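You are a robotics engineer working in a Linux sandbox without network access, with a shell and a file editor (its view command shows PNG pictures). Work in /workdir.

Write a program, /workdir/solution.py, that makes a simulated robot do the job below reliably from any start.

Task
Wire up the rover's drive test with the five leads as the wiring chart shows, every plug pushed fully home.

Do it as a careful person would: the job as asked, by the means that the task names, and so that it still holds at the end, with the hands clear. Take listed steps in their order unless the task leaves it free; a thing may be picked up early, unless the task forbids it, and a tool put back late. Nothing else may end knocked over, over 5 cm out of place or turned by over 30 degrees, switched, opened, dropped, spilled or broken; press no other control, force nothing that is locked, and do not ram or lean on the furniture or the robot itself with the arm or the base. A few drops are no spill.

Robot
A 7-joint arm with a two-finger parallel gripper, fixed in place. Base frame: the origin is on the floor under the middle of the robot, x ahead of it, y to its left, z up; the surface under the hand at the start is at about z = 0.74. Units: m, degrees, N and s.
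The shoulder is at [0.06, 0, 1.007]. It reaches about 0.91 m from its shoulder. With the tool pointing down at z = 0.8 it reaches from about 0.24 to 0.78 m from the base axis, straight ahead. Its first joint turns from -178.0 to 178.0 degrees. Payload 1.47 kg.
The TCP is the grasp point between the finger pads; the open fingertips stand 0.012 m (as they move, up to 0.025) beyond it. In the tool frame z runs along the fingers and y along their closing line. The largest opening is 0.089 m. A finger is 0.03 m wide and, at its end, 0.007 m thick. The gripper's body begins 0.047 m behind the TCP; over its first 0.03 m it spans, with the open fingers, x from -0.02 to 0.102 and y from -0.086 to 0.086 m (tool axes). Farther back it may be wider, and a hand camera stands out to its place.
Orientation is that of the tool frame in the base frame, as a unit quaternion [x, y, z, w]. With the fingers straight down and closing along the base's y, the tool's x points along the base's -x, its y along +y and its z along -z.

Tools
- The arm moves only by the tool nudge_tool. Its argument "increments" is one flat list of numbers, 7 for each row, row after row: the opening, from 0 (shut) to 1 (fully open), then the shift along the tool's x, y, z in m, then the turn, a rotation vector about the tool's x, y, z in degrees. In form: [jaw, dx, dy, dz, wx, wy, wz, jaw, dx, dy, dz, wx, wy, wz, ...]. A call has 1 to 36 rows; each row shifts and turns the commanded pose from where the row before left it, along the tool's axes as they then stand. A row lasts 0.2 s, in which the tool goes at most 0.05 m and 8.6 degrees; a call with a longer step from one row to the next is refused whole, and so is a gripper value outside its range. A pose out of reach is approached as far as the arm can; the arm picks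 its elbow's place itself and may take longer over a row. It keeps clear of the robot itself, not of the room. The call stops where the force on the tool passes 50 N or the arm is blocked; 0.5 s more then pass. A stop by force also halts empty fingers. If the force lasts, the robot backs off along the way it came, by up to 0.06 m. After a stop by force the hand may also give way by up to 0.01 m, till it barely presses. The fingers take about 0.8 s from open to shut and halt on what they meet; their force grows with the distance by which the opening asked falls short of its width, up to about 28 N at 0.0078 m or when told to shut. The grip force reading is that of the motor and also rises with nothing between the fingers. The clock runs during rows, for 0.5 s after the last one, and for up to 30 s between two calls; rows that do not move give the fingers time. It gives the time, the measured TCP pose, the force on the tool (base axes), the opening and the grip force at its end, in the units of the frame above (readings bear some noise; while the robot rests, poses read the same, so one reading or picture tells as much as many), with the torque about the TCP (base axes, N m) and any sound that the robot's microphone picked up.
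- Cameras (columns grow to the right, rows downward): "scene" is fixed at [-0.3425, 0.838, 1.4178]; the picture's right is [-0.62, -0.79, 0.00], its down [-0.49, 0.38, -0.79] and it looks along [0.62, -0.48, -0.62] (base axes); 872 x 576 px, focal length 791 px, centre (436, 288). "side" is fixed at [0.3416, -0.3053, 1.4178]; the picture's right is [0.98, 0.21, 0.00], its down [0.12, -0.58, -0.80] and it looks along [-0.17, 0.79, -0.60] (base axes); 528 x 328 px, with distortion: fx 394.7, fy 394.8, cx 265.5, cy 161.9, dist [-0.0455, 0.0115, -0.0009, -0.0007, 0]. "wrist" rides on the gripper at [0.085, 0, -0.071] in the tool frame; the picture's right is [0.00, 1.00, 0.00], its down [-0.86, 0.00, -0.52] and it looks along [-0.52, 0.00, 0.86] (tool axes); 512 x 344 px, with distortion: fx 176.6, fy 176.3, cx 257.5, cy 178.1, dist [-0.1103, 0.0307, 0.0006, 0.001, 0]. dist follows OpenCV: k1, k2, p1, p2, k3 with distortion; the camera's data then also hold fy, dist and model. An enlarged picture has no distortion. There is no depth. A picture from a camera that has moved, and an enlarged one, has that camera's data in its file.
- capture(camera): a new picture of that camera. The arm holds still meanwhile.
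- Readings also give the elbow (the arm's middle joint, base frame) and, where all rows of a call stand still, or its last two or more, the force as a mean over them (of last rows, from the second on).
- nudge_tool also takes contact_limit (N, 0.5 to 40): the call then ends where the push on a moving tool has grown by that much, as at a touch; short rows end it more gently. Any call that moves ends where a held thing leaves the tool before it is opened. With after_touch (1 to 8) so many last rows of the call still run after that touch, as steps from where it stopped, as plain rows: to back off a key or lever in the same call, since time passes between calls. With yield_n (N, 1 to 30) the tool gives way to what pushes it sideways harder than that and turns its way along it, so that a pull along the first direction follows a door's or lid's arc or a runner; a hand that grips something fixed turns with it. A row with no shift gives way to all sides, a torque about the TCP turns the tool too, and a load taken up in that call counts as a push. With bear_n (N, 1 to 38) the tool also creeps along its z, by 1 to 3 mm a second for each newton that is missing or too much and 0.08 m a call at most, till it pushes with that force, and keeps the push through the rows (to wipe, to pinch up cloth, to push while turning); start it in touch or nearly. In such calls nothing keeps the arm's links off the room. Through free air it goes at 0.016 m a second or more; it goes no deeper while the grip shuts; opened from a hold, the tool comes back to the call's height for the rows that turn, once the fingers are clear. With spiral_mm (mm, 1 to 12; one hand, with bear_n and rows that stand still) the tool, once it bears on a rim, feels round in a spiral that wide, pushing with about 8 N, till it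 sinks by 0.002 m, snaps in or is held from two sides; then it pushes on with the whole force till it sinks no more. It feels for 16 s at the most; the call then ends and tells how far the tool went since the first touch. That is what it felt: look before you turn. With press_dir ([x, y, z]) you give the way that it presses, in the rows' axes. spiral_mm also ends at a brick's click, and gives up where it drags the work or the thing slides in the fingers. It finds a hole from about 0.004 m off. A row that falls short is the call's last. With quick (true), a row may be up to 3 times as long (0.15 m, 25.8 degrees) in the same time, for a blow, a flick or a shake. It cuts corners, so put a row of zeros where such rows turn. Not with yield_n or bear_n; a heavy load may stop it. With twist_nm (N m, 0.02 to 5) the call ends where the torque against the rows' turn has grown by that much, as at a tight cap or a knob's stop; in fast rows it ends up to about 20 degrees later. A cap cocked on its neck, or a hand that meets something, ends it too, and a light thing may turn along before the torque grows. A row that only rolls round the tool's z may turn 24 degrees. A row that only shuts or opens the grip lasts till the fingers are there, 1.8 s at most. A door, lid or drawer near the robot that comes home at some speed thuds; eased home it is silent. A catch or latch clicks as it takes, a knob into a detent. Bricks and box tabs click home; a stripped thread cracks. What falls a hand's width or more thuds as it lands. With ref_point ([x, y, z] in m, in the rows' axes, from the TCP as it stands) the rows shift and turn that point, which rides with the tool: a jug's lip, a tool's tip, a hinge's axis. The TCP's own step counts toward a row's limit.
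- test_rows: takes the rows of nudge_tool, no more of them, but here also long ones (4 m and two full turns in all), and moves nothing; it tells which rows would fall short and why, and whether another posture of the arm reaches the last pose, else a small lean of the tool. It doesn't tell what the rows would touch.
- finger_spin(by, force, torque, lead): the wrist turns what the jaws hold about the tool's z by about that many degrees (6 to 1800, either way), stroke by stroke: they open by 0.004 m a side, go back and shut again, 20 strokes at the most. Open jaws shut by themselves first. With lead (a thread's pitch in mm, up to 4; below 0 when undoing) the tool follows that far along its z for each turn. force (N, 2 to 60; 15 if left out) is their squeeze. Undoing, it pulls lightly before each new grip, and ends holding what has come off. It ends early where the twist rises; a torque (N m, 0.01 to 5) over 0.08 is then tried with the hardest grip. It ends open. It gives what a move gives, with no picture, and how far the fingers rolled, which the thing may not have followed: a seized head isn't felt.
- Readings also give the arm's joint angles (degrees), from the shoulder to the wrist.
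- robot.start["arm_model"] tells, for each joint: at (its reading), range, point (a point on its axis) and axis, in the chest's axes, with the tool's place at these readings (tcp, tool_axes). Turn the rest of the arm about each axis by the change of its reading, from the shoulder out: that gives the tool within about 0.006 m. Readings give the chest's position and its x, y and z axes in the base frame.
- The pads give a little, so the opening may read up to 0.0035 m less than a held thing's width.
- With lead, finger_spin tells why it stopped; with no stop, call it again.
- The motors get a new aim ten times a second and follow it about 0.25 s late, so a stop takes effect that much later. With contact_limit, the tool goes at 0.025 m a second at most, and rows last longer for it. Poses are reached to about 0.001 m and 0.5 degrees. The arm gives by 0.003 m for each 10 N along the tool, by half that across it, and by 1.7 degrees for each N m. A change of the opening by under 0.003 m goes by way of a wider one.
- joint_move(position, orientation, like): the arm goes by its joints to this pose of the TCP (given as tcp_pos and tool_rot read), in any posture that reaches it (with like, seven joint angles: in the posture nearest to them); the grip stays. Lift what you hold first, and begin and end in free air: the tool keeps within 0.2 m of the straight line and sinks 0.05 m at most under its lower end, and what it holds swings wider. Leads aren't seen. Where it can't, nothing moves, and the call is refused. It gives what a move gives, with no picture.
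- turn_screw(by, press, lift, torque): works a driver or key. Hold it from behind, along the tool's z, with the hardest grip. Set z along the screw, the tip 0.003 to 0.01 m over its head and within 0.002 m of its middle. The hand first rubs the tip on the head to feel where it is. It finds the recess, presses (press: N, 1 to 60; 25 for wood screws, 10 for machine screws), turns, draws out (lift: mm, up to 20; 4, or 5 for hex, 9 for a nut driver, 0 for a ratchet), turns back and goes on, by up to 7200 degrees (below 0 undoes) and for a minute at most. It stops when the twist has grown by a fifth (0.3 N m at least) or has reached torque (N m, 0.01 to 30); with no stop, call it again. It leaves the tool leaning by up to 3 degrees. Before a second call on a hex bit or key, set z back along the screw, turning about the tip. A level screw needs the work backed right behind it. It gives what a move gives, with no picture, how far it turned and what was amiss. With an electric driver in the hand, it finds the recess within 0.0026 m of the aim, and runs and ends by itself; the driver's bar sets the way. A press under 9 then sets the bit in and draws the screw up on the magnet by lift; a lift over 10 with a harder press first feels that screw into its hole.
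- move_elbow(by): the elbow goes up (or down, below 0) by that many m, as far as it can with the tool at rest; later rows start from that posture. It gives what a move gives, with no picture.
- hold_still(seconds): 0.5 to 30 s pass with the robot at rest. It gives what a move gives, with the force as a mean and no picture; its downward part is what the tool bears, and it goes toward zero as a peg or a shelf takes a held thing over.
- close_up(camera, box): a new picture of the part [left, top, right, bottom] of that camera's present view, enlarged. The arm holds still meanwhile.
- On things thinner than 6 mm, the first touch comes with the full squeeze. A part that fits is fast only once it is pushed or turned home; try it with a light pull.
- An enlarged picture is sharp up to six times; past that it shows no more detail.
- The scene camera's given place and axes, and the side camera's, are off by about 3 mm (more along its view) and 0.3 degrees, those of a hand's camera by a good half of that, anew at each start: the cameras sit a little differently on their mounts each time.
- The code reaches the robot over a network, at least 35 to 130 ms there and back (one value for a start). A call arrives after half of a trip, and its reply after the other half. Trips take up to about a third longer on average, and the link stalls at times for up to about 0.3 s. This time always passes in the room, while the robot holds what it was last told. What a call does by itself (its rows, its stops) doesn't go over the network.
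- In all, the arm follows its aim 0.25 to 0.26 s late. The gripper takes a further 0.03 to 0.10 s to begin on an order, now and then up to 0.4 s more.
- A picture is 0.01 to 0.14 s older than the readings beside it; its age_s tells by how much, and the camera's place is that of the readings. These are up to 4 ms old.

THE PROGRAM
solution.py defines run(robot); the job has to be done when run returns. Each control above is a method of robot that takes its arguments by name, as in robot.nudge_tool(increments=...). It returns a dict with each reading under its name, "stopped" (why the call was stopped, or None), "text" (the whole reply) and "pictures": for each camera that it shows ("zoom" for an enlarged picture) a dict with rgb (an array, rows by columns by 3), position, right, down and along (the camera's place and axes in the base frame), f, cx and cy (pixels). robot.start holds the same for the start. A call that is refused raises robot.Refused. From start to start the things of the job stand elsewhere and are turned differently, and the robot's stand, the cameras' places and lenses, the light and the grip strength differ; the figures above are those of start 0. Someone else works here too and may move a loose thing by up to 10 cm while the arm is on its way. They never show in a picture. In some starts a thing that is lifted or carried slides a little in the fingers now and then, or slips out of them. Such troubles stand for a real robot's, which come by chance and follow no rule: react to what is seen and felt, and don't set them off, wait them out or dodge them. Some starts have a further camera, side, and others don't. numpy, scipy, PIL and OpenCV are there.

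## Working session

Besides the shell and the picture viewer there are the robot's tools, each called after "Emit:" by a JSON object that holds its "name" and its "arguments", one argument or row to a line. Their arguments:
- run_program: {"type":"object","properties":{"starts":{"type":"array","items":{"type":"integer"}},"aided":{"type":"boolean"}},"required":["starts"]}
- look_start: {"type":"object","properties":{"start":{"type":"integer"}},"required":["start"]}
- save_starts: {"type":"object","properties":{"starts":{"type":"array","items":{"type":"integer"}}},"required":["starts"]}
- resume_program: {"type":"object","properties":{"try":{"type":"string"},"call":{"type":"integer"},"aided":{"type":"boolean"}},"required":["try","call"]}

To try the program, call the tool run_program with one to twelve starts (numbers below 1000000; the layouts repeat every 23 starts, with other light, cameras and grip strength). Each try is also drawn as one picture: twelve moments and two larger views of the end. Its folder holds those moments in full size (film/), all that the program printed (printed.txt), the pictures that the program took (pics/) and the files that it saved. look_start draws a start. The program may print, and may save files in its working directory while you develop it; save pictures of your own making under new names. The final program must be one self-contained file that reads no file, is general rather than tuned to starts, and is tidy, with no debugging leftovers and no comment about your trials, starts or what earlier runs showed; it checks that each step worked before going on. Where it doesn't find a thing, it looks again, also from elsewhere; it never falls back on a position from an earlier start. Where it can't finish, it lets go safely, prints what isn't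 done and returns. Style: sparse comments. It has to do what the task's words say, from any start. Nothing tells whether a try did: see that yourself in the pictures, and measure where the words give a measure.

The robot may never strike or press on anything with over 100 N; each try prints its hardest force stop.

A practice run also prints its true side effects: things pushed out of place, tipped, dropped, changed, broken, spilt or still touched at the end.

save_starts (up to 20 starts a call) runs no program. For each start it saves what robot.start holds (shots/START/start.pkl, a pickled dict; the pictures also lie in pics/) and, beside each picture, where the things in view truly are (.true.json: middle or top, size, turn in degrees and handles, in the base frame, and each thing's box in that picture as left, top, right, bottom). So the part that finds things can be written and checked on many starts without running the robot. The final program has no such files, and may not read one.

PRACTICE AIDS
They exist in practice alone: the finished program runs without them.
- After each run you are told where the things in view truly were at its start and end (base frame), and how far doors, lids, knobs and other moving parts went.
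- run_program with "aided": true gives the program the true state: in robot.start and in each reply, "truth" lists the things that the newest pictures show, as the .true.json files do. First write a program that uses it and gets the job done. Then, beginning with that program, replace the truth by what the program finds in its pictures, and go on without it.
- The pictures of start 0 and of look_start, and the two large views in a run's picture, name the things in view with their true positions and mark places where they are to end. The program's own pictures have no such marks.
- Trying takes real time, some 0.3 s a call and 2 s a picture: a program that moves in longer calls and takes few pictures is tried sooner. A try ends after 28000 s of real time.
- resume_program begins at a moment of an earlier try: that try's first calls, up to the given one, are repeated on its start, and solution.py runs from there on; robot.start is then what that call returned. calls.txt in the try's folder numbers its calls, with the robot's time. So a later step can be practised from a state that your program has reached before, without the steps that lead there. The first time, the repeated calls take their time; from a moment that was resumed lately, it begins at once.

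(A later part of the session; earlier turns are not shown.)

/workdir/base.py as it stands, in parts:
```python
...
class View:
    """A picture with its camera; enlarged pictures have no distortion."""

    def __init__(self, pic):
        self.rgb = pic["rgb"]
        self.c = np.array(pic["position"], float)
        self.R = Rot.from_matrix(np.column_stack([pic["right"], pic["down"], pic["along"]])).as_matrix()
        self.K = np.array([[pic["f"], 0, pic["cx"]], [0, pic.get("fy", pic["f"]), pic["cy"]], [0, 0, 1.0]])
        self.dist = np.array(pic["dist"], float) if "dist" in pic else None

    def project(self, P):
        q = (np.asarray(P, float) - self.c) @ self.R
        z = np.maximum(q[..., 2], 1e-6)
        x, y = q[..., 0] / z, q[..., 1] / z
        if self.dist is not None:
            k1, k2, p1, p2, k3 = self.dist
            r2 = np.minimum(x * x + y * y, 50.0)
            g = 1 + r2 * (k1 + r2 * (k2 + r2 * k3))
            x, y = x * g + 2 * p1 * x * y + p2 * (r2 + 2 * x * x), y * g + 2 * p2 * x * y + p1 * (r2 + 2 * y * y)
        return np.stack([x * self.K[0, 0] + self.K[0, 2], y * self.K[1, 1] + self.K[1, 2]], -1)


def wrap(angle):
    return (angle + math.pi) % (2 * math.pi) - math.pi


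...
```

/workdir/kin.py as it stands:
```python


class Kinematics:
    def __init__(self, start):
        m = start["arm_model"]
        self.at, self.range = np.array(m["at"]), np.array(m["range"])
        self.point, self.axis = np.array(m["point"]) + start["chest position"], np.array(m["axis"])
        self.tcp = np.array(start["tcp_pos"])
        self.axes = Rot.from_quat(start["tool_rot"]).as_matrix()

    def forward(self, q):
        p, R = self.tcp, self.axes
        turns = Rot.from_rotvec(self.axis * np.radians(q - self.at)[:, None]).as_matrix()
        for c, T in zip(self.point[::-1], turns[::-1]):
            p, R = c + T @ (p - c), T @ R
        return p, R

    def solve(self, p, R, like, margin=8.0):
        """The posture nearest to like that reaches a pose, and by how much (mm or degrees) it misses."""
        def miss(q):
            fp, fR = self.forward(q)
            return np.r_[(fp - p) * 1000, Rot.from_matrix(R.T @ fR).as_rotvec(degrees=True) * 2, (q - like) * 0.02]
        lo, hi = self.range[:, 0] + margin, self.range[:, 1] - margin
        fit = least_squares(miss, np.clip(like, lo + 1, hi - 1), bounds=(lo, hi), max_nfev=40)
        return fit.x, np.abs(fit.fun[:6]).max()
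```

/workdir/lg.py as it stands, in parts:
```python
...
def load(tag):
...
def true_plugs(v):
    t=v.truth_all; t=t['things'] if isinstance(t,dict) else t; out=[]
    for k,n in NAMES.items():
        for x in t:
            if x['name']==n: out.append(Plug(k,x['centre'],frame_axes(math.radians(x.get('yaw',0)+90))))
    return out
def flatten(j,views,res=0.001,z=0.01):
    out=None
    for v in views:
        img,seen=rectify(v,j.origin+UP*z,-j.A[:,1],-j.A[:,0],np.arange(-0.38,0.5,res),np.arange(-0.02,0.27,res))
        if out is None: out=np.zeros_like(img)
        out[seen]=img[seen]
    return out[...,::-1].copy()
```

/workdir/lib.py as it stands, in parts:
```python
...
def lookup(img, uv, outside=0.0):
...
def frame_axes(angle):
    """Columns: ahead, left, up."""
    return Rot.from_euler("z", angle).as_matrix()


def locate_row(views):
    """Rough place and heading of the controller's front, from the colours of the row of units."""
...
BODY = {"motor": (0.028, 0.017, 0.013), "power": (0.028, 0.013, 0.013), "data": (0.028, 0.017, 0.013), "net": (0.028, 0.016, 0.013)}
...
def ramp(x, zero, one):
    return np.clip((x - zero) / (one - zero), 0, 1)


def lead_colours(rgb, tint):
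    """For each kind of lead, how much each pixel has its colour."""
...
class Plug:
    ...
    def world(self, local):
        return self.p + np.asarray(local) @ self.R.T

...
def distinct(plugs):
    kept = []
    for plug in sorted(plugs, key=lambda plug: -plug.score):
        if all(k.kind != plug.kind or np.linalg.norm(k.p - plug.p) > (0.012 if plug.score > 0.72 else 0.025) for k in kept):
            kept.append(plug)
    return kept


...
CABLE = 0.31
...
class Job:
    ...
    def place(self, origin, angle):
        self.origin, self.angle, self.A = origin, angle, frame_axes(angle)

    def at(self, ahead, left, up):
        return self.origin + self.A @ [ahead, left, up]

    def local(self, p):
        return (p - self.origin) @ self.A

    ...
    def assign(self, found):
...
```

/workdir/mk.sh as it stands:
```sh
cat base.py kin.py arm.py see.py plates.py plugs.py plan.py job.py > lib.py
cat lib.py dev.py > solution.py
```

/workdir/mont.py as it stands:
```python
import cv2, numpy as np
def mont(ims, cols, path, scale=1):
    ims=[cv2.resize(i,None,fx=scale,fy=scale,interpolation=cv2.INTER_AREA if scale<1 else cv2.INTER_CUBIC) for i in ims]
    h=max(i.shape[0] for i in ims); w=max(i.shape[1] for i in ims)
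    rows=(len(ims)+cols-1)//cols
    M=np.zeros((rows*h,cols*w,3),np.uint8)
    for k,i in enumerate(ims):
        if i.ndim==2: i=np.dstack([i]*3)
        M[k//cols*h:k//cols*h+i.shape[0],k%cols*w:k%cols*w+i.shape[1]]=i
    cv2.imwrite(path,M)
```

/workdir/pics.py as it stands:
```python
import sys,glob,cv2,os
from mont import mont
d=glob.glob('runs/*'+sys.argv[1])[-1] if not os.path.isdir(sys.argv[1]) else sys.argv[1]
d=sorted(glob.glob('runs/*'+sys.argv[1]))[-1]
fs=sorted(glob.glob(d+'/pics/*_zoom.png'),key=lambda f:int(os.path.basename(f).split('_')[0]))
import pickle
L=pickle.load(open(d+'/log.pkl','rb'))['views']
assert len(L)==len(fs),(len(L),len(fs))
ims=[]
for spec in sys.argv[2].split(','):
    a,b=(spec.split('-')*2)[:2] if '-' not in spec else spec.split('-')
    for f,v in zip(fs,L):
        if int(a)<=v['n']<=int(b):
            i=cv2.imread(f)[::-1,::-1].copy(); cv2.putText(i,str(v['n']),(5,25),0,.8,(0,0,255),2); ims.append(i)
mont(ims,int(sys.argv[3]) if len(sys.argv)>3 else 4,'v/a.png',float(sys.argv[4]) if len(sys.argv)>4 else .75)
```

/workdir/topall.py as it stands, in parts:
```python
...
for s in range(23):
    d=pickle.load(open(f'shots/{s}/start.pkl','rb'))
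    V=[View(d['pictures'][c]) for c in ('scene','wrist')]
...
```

View /workdir/v/a.png

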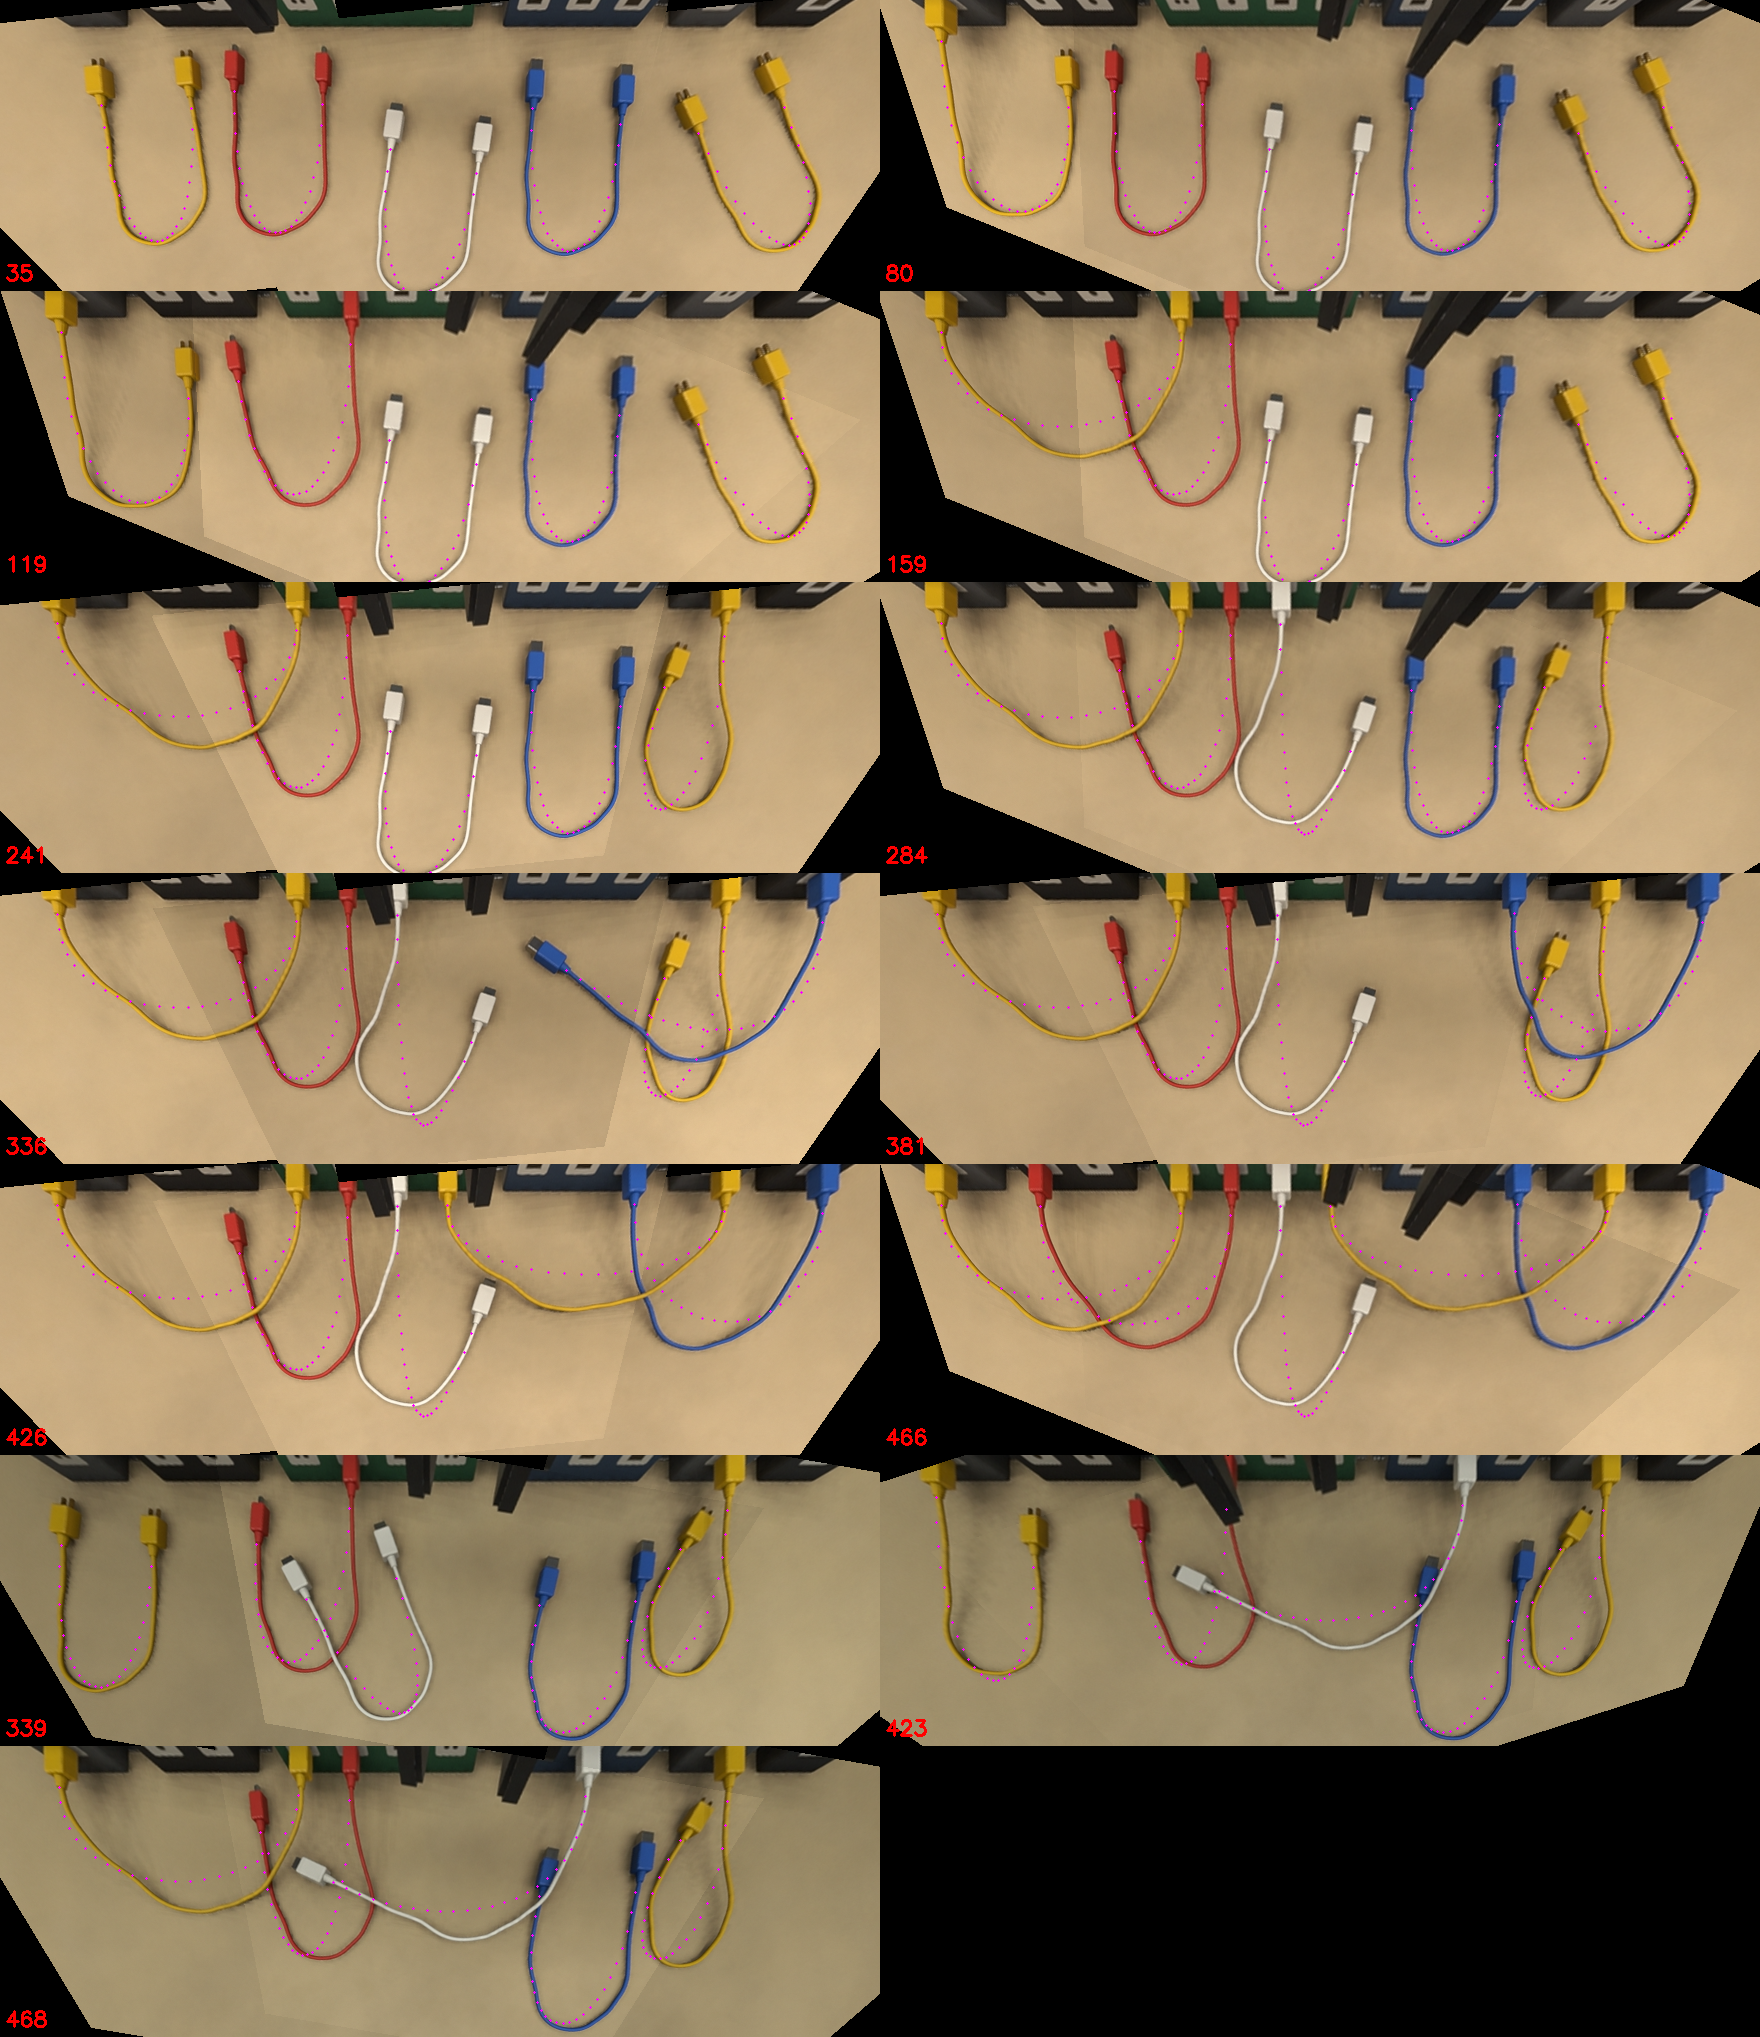

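```bash
cd /workdir && cat > rod.py <<'E'
from lg import *
LINKS=17
def drape(ends, before=None, free=False, CABLE=0.335, wc=0.5, wp=6.0, bend=0.14):
    """ends: 2 x (x,y,heading) of the plugs' middles; the first is held."""
    step=CABLE/LINKS
    length=np.r_[0.024,np.full(LINKS,step),0.012,0.024]
    s=np.linspace(-CABLE/2,CABLE/2,LINKS+1)
    rest=np.clip((bend/2-np.abs(s))/step+0.5,0,1); rest=rest/rest.sum()*math.pi
    (x0,y0,h0),(x1,y1,h1)=ends
    return length,rest
def solve(a,b,hand,before,free,CABLE=0.335,wc=0.5,wp=6.0,bend=0.14):
    step=CABLE/LINKS
    s=np.linspace(-CABLE/2,CABLE/2,LINKS+1)
    rest=np.clip((bend/2-np.abs(s))/step+0.5,0,1); rest=rest/rest.sum()*math.pi*hand
    start=a.world([-0.024,0,0])[:2]; goal=b.world([[-0.012,0,0],[0.012,0,0]])[:,:2]
    T=np.tril(np.ones((LINKS+1,LINKS+1)))
    M=np.vstack([np.tril(np.ones((LINKS,LINKS+1)))*step,np.r_[np.full(LINKS,step),0.012],np.r_[np.full(LINKS,step),0.036]])
    k=rest.copy()
    target=np.vstack([np.zeros((LINKS,2)) if before is None else before,goal])
    for it in range(14):
        th=a.heading+math.pi+T@k
        P=start+M@np.column_stack([np.cos(th),np.sin(th)])
        d=np.linalg.norm(P-target,axis=1)
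        w=np.r_[np.full(LINKS,0 if before is None else wc),np.full(2,wp if free else 300)]/np.maximum(d,0.006)
        J=np.vstack([(M*-np.sin(th))@T,(M*np.cos(th))@T]); W=np.tile(w,2); r=(target-P).T.ravel()
        dk=np.linalg.solve(np.eye(LINKS+1)*1.5+J.T@(J*W[:,None]),rest-k+J.T@(W*r))
        k+=dk/max(1,np.abs(T@dk).max()/0.5)
    return P
if __name__=='__main__':
  cases=[]
  for tag,ns in (('011_start6',(35,80,119,159,241,284,336,381,426,466)),('011_start2',(339,423))):
    j,V=load(tag); prev=None
    for n in ns:
        P=distinct(true_plugs(V[n-1])+true_plugs(V[n])+true_plugs(V[n-2])); leads=[]
        for kind in BODY:
            Q=sorted([p for p in P if p.kind==kind],key=lambda p:-j.local(p.p)[1]); leads+=list(zip(Q[::2],Q[1::2]))
        if prev and len(prev)==len(leads):
            for old,new in zip(prev,leads):
                for i in (0,1):
                    if old[i].p[2]<.76 and new[i].p[2]>.76: cases.append((j,V,n,old,new,i))
        prev=leads
  def predict(c,**k):
    j,V,n,old,new,i=c; hand=1 if i==0 else -1
    B=solve(old[i],old[1-i],hand,None,False,**k)[:-2]
    return solve(new[i],old[1-i],hand,B,old[1-i].p[2]<.76,**k)
  D=[]
  for c in cases:
    j,V,n,old,new,i=c; vs=[V[k] for k in (n-2,n,n-1)]; im=flatten(j,vs,z=0.008)
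    m=lead_colours(im[...,::-1],j.tint)[old[0].kind]>.5
    D.append((im,cv2.distanceTransform((~m).astype(np.uint8),cv2.DIST_L2,5)))
  def px(j,P): l=j.local(np.c_[P,np.zeros(len(P))]); return np.column_stack([(0.38-l[:,1])*1000,(0.02-l[:,0])*1000])
  def err(**k):
    e=[];f=[]
    for c,(im,dt) in zip(cases,D):
        P=predict(c,**k); e.append(lookup(dt,px(c[0],P[3:-4]),20).mean()); f.append(np.linalg.norm(P[-2:]-c[4][1-c[5]].world([[-.012,0,0],[.012,0,0]])[:,:2],axis=1).mean()*1000)
    return np.mean(e),np.mean(f)
  R=[]
  for L in (.33,.34):
    for wc in (0.02,0.05,.1,.2,.4):
      for wp in (.3,.6,1,2,4):
        for bend in (.1,.14,.2):
          k=dict(CABLE=L,wc=wc,wp=wp,bend=bend); e=err(**k); R.append((sum(e),e,k))
  R.sort(key=lambda r:r[0]); [print(r) for r in R[:6]]
  ims=[]
  for c,(im,dt) in zip(cases,D):
    P=predict(c,**R[0][2])
    for q in px(c[0],P): cv2.circle(im,(int(q[0]),int(q[1])),2,(255,0,255),-1)
    ims.append(im)
  mont(ims,2,'v/a.png',.8)
E
python3 rod.py
```

```text
(np.float64(6.80969876560556), (np.float32(3.7663894), np.float64(3.0433093956409603)), {'CABLE': 0.34, 'wc': 0.05, 'wp': 1, 'bend': 0.2})
(np.float64(6.9384639193504825), (np.float32(3.9004476), np.float64(3.0380163123100776)), {'CABLE': 0.33, 'wc': 0.05, 'wp': 1, 'bend': 0.2})
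(np.float64(7.680397512173876), (np.float32(4.839419), np.float64(2.8409786240818353)), {'CABLE': 0.34, 'wc': 0.02, 'wp': 1, 'bend': 0.2})
(np.float64(8.030921704074393), (np.float32(3.7412925), np.float64(4.28962922742034)), {'CABLE': 0.33, 'wc': 0.02, 'wp': 2, 'bend': 0.2})
(np.float64(8.240472083473186), (np.float32(3.8052108), np.float64(4.435261254692057)), {'CABLE': 0.34, 'wc': 0.02, 'wp': 2, 'bend': 0.2})
(np.float64(8.355621799279382), (np.float32(5.0476975), np.float64(3.307924255181481)), {'CABLE': 0.33, 'wc': 0.02, 'wp': 1, 'bend': 0.2})
```

View /workdir/v/a.png

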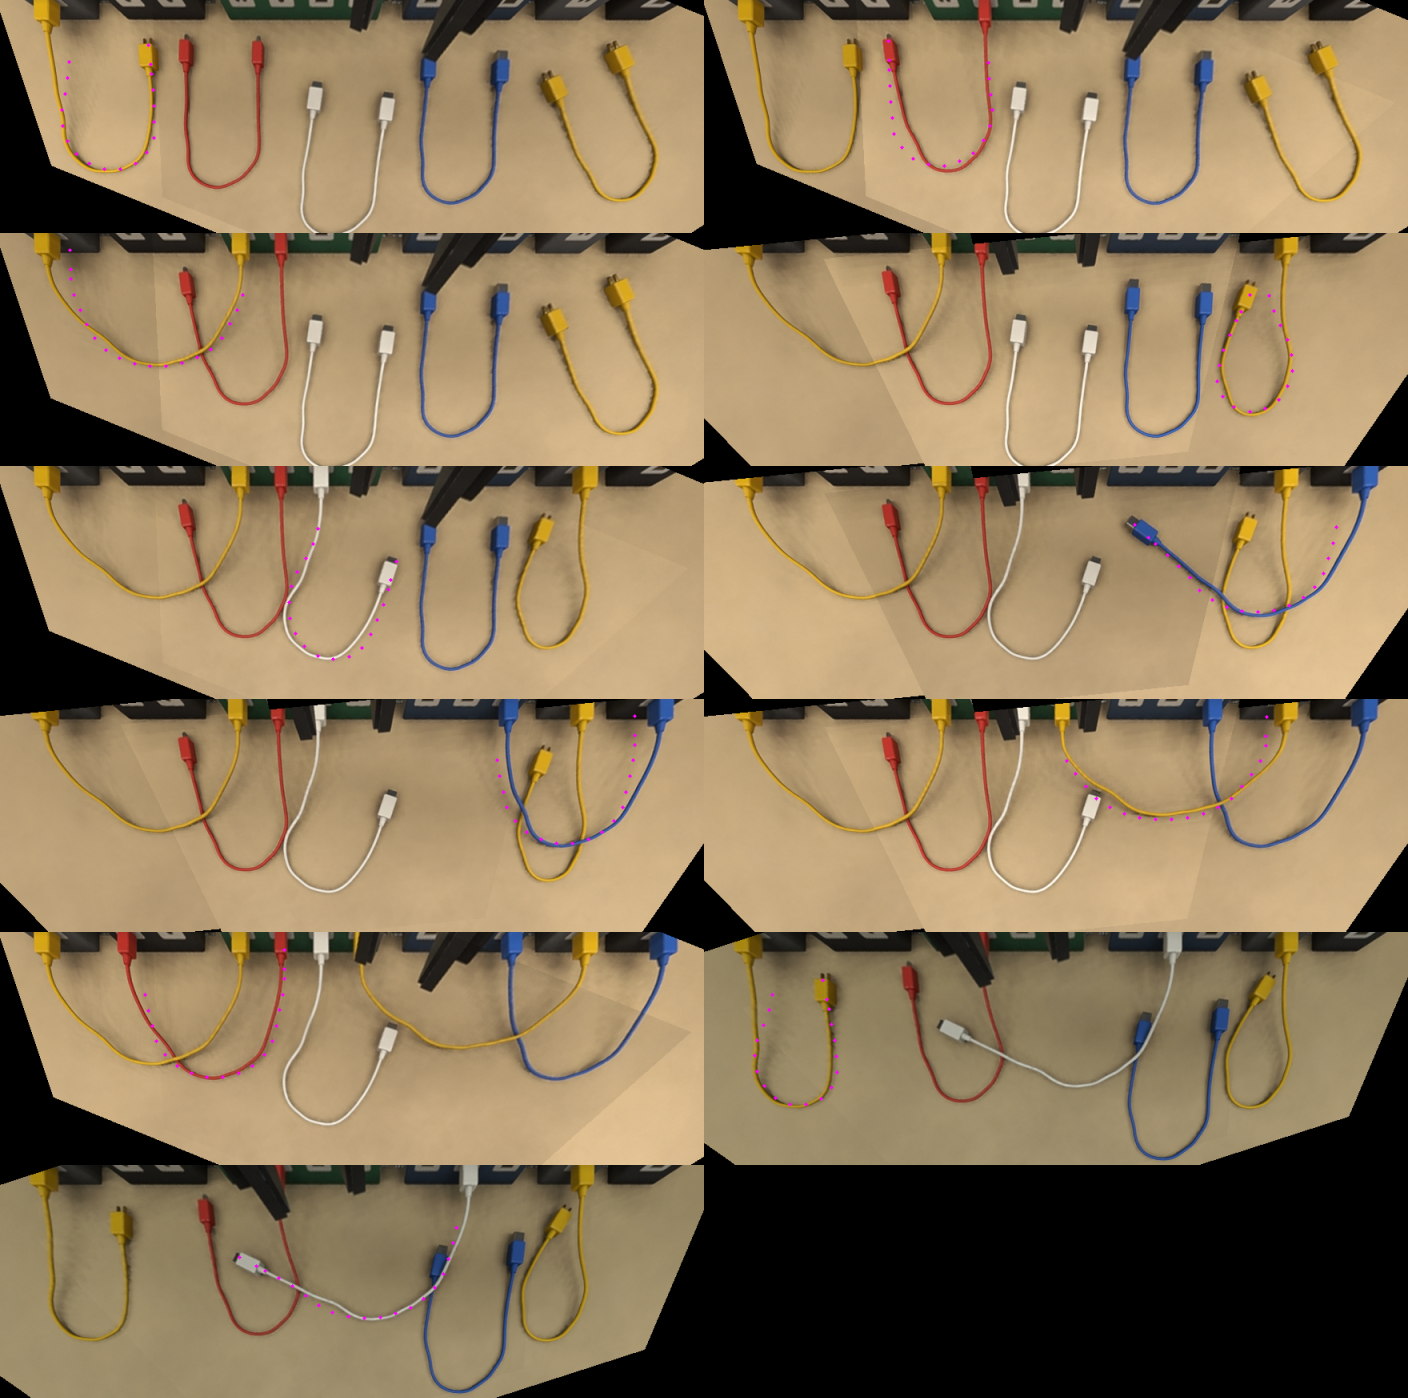

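```bash
cd /workdir
cat > plan.py <<'E'


SOCKETS = [("LEFT motor", "motor"), ("BATTERY OUT", "power"), ("BATTERY CHARGE", "power"), ("CONTROLLER A", "motor"),
           ("CONTROLLER POWER", "power"), ("CONTROLLER DATA", "data"), ("CONTROLLER B", "motor"), ("COMPUTER DATA 1", "data"),
           ("COMPUTER DATA 2", "data"), ("COMPUTER NET", "net"), ("RIGHT motor", "motor"), ("SCANNER NET", "net")]
CHART = [(0, 3), (1, 4), (5, 8), (9, 11), (6, 10)]
CABLE, LINKS = 0.338, 17


def drape(held, other, way, before=None, slides=False):
    """A springy U-shaped cable on the bench from a held plug to another, which may slide: its points, and that plug."""
    step = CABLE / LINKS
    rest = np.clip((0.1 - np.abs(np.linspace(-CABLE / 2, CABLE / 2, LINKS + 1))) / step + 0.5, 0, 1)
    rest *= way * math.pi / rest.sum()
    sums = np.tril(np.ones((LINKS + 1, LINKS + 1)))
    arms = np.vstack([sums[:-1] * step, np.r_[np.full(LINKS, step), 0.012], np.r_[np.full(LINKS, step), 0.036]])
    start = held.world([-0.024, 0, 0])[:2]
    goal = np.vstack([np.zeros((LINKS, 2)) if before is None else before, other.world([[-0.012, 0, 0], [0.012, 0, 0]])[:, :2]])
    friction = np.r_[np.full(LINKS, 0 if before is None else 0.05), np.full(2, 1 if slides else 300)]
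    bends = rest.copy()
    for _ in range(12):
        angles = held.heading + math.pi + sums @ bends
        points = start + arms @ np.column_stack([np.cos(angles), np.sin(angles)])
        weights = np.tile(friction / np.maximum(np.linalg.norm(points - goal, axis=1), 0.006), 2)
        J = np.vstack([(arms * -np.sin(angles)) @ sums, (arms * np.cos(angles)) @ sums])
        change = np.linalg.solve(np.eye(LINKS + 1) * 1.5 + J.T @ (J * weights[:, None]), rest - bends + J.T @ (weights * (goal - points).T.ravel()))
        bends += change / max(1, np.abs(sums @ change).max() / 0.5)
    if slides:
        other = Plug(other.kind, [*points[-2:].mean(0), other.p[2]], frame_axes(angles[-1]))
    return np.vstack([start, points[:-2]]), other


class Lead:
    """A lead as it lies or will lie; its ends are listed from left to right."""

    def __init__(self, plugs, seated, handled, cable=None):
        self.plugs, self.seated, self.handled = plugs, seated, handled
        self.cable = drape(*plugs, 1)[0] if cable is None else cable
        fine = np.linspace(0, LINKS, 4 * LINKS + 1)
        line = np.column_stack([np.interp(fine, np.arange(LINKS + 1), c) for c in self.cable.T])
        self.halves = []
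        for plug, fixed, half in zip(plugs, seated, (line[:2 * LINKS + 1], line[:2 * LINKS - 1:-1])):
            body = plug.world(np.linspace(-0.018, 0.016, 6)[:, None] * [1, 0, 0])[:, :2]
            harm = np.r_[np.full(6, 4.0 if fixed else 2.0), np.full(len(half), 1.0 if handled else 0.2)]
            harm[6:12] *= 3 if fixed else 1
            self.halves.append((np.vstack([body, half]), np.r_[np.full(6, 0.008 if fixed else 0.0), np.full(len(half), 0.002 if handled else 0)], harm))

    def moved(self, end, pose, seats):
        """The lead after one plug has been carried to a pose."""
        order = 1 if end == 0 else -1
        cable, other = drape(pose, self.plugs[1 - end], order, self.cable[::order][1:], not self.seated[1 - end])
        if not seats:
            cable, pose = drape(other, pose, -order, cable[::-1][1:], True)
            cable = cable[::-1]
        return Lead([pose, other][::order], [seats, self.seated[1 - end]][::order], True, cable[::order])

    def hinders(self, plug, ends=(0, 1)):
        """How much this lead is in the way of fingers that take the plug."""
        points, radius, harm = (np.concatenate(v) for v in zip(*(self.halves[e] for e in ends)))
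        local = (points - plug.p[:2]) @ frame_axes(plug.heading)[:2, :2]
        outside = np.abs(local + [0.004, 0]) - [0.015, 0.019]
        gap = np.linalg.norm(np.maximum(outside, 0), axis=1) + np.minimum(outside.max(1), 0) - radius
        return (harm * ramp(gap, 0.012, -0.006)).max()


class Planner:
    """Finds the order, and any plug to lay aside first, with which the fewest plugs are covered or crowded at their turn."""

    def __init__(self, leads, seats, awkward, trouble):
        self.seats, self.awkward, self.trouble = seats, awkward, trouble
        self.pairs, self.stages = list(leads), [self.futures(pair, lead) for pair, lead in leads.items()]
        self.cache = {}

    def futures(self, pair, lead):
        """The lead with none, the left, the right and both of its plugs seated."""
        half = [lead if lead.seated[e] else lead.moved(e, self.seats[pair[e]], True) for e in (0, 1)]
        return [lead, *half, half[0] if half[0].seated[1] else half[0].moved(1, self.seats[pair[1]], True)]

    def hindrance(self, lead, end, other, socket):
        key = lead, end, other
        if key not in self.cache:
            plug = lead.plugs[end]
            self.cache[key] = other.hinders(plug) if other is not lead else lead.hinders(plug, [1 - end]) + self.awkward(plug, socket)
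        return self.cache[key]

    def order(self, stages):
        """The least total hindrance, and the socket to begin with for it."""
        states = np.arange(4 ** len(stages))
        stage_of = [states >> 2 * k & 3 for k in range(len(stages))]
        costs = np.zeros((2 * len(stages), len(states)))
        for i in range(len(costs)):
            k, end = divmod(i, 2)
            for own in (0, 2 - end):
                lead, socket = stages[k][own], self.pairs[k][end]
                if not lead.seated[end]:
                    total = self.hindrance(lead, end, lead, socket) + sum(
                        np.array([self.hindrance(lead, end, other, socket) for other in stages[n]])[stage_of[n]] for n in range(len(stages)) if n != k)
                    half_done = sum(s in (1, 2) for s in (own,)) * -0.02
                    costs[i] = np.where(stage_of[k] == own, total + half_done, costs[i])
            costs[i, states >> i & 1 == 1] = np.inf
        start = sum(stages[i // 2][0].seated[i % 2] << i for i in range(len(costs)))
        sockets = np.ravel(self.pairs)
        costs[:, start] += [self.trouble.get(s, 0) for s in sockets]
        after = states | 1 << np.arange(len(costs))[:, None]
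        rest = np.zeros(len(states))
        for _ in costs:
            rest[:-1] = (costs + rest[after]).min(0)[:-1] * 0.98
        return rest[start], int(sockets[(costs + rest[after])[:, start].argmin()])

    def next_move(self, spots):
        """The socket whose plug goes next, and a pose to lay it at instead of seating it, or None."""
        cost, socket = self.order(self.stages)
        best = cost, socket, None
        for k, (pair, (lead, *_)) in enumerate(zip(self.pairs, self.stages)):
            others = [stages[0] for n, stages in enumerate(self.stages) if n != k]
            for end in (0, 1):
                if lead.seated[end]:
                    continue
                taking = 0.4 + self.trouble.get(pair[end], 0) + lead.hinders(lead.plugs[end], [1 - end]) + sum(o.hinders(lead.plugs[end]) for o in others)
                for pose in spots(lead.plugs[end], lead.plugs[1 - end]):
                    price = taking + sum(o.hinders(pose) for o in others)
                    if price < best[0]:
                        stages = list(self.stages)
                        stages[k] = self.futures(pair, lead.moved(end, pose, False))
                        best = min(best, (price + self.order(stages)[0], pair[end], pose), key=lambda b: b[0])
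        return best
E
sh mk.sh; cat > t2.py <<'E'
from lg import *
import json,time
LEFTS=np.array([293,202,154,72,26,-20,-66,-146,-192,-238,-322,-412])*.001
ORI={6:(.4855,.4195),2:(.4504,.5264)}
def setup(s):
    d=pickle.load(open(f'shots/{s}/start.pkl','rb'))
    sc,o,a=locate_row([View(d['pictures'][c]) for c in ('scene','wrist')])
    j=Job.__new__(Job); j.place(o,math.radians(45))
    T={}
    for f in glob.glob(f'shots/{s}/pics/*.true.json'):
        for x in json.load(open(f))['things']: T[x['name'],tuple(x['centre'])]=x
    v=View.__new__(View); v.truth_all=list(T.values())
    return j.origin,[(p.kind,p.p,p.R) for p in true_plugs(v)]
if not os.path.exists('lay.pkl'): pickle.dump([setup(s) for s in range(23)],open('lay.pkl','wb'))
for s,(o,P) in enumerate(pickle.load(open('lay.pkl','rb'))):
    j=Job.__new__(Job); j.place(o,math.radians(45)); j.seated=set()
    j.seats=[Plug(k,j.at(-.014,l,.032),j.A) for (_,k),l in zip(SOCKETS,LEFTS)]
    loose=j.assign([Plug(*p) for p in P])
    if len(loose)<10: print(s,'missing'); continue
    leads={p:Lead([loose[x] for x in p],[False,False],False) for p in CHART}
    def awkward(plug,socket):
        t=[math.degrees(wrap(math.atan2(p.p[1],p.p[0]-.06)-p.heading)) for p in (plug,j.seats[socket])]
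        yaw=abs(wrap(plug.heading-j.angle)); ahead=j.local(plug.p)[0]
        return 0.6*ramp(min(-min(t),max(t)),10,25)+0.3*ramp(yaw,0.7,1.6)+3*ramp(ahead+0.025+0.04*math.sin(min(yaw,1.57)),-0.01,0.005)
    def spots(plug,other):
        a,l,_=j.local(plug.p)
        S=[Plug(plug.kind,j.at(x,l+y,.0065),j.A) for x in (-.06,-.095,-.13,-.17) for y in np.arange(-.12,.121,.03)]
        return [p for p in S if 0.06<np.linalg.norm(p.p-other.p)<0.22]
    t=time.time(); log=[]
    c0=Planner(leads,j.seats,awkward,{}); c0=c0.order(c0.stages)[0]
    while not all(all(l.seated) for l in leads.values()) and len(log)<14:
        cost,sock,pose=Planner(leads,j.seats,awkward,{}).next_move(spots)
        pair=[p for p in CHART if sock in p][0]; end=pair.index(sock)
        h=sum(l.hinders(leads[pair].plugs[end],[0,1] if p!=pair else [1-end]) for p,l in leads.items())
        log.append(f"{sock}{'' if pose is None else 'P'}"+(f"({h:.1f})" if h>.15 else ''))
        leads[pair]=leads[pair].moved(end,pose or j.seats[sock],pose is None)
    print(s,'%.2f'%c0,' '.join(log),'%.1fs'%(time.time()-t))
E
python3 t2.py
```

```text
0 0.51 4 1 0 5 6 8 10 11 9 3 7.9s
1 0.14 4 3 1 10 11 5 8 6 9 0 0.5s
2 0.99 4P 6P 0 4 3 10 9 11 6 8 5 1 6.3s
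3 1.76 5P 0P 4 1 5 3 0 11 9 8 6 10 6.0s
4 1.32 8P 5 4 3 1 9 10 0 11 8 6 3.4s
5 1.93 6P 0 1 5 10 11 9 8 6 3(0.2) 4 10.1s
6 3.52 11P 6P 0 4 3 1 5 9 8 10 6 11 7.0s
7 0.57 6P 3 1 0 5 4 9 8 10 11 6 2.8s
8 1.58 11P 0 4 3 1 5 8 10 6 11 9 2.5s
9 2.32 10P 9 11 5 8 3 1 0 4 6 10 3.7s
10 0.45 11P 3 0 1 4 8 10 6 9 11 5 2.4s
11 1.60 8P 6P 0 5 3 1 4 10 11 9 8 6 8.2s
12 3.36 6P 4P 0 3 10 11 6 9 8 4 5 1 6.4s
13 3.28 6P 1P 0 3 5 4 1 11 10 9 8 6 7.1s
14 0.31 10 6 0 9 11 8 4 5 1 3 0.5s
15 0.48 0 4 3 1 11 8 6 9 5 10 9.7s
16 1.32 3P 6P 0 1 3 4 9 8 5 10 11 6 5.1s
17 0.96 11P 5 9 8 10 6 11 0 4 3 1 4.0s
18 0.36 3 10 11 9 8 4 1 0 5 6 0.7s
19 4.74 11P 6P 0 4 3 1 8 5 10 6 9 11 8.6s
20 1.66 8P 11P 0 3 4 1 5 9 8 10 6 11 5.5s
21 0.24 0 5 4 10 11 9 8 6 3(0.2) 1 0.7s
22 3.68 0P 8P 0 1 5 3 11 6 4 9 8 10 7.1s
```

```bash
cd /workdir && cat > t3.py <<'E'
from lg import *
ims=[]
for tag in ('011_start6','011_start2'):
    j,V=load(tag); H=[v for v in V.values() if hasattr(v,'held')]
    seen=set()
    for a,b,c in zip(H,H[1:],H[2:]):
        if np.allclose(a.held[1],b.held[1]) and np.allclose(a.held[1],c.held[1]) and (a.held[0] not in seen or a.n>640):
            seen.add(a.held[0])
            for v in (a,b):
                i=v.rgb[::-1,::-1,::-1][:,156:356].copy(); cv2.putText(i,str(v.n),(5,25),0,.7,(0,0,255),2); ims.append(i)
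mont(ims,10,'v/a.png')
E
python3 t3.py
```

```text
(no output)
```

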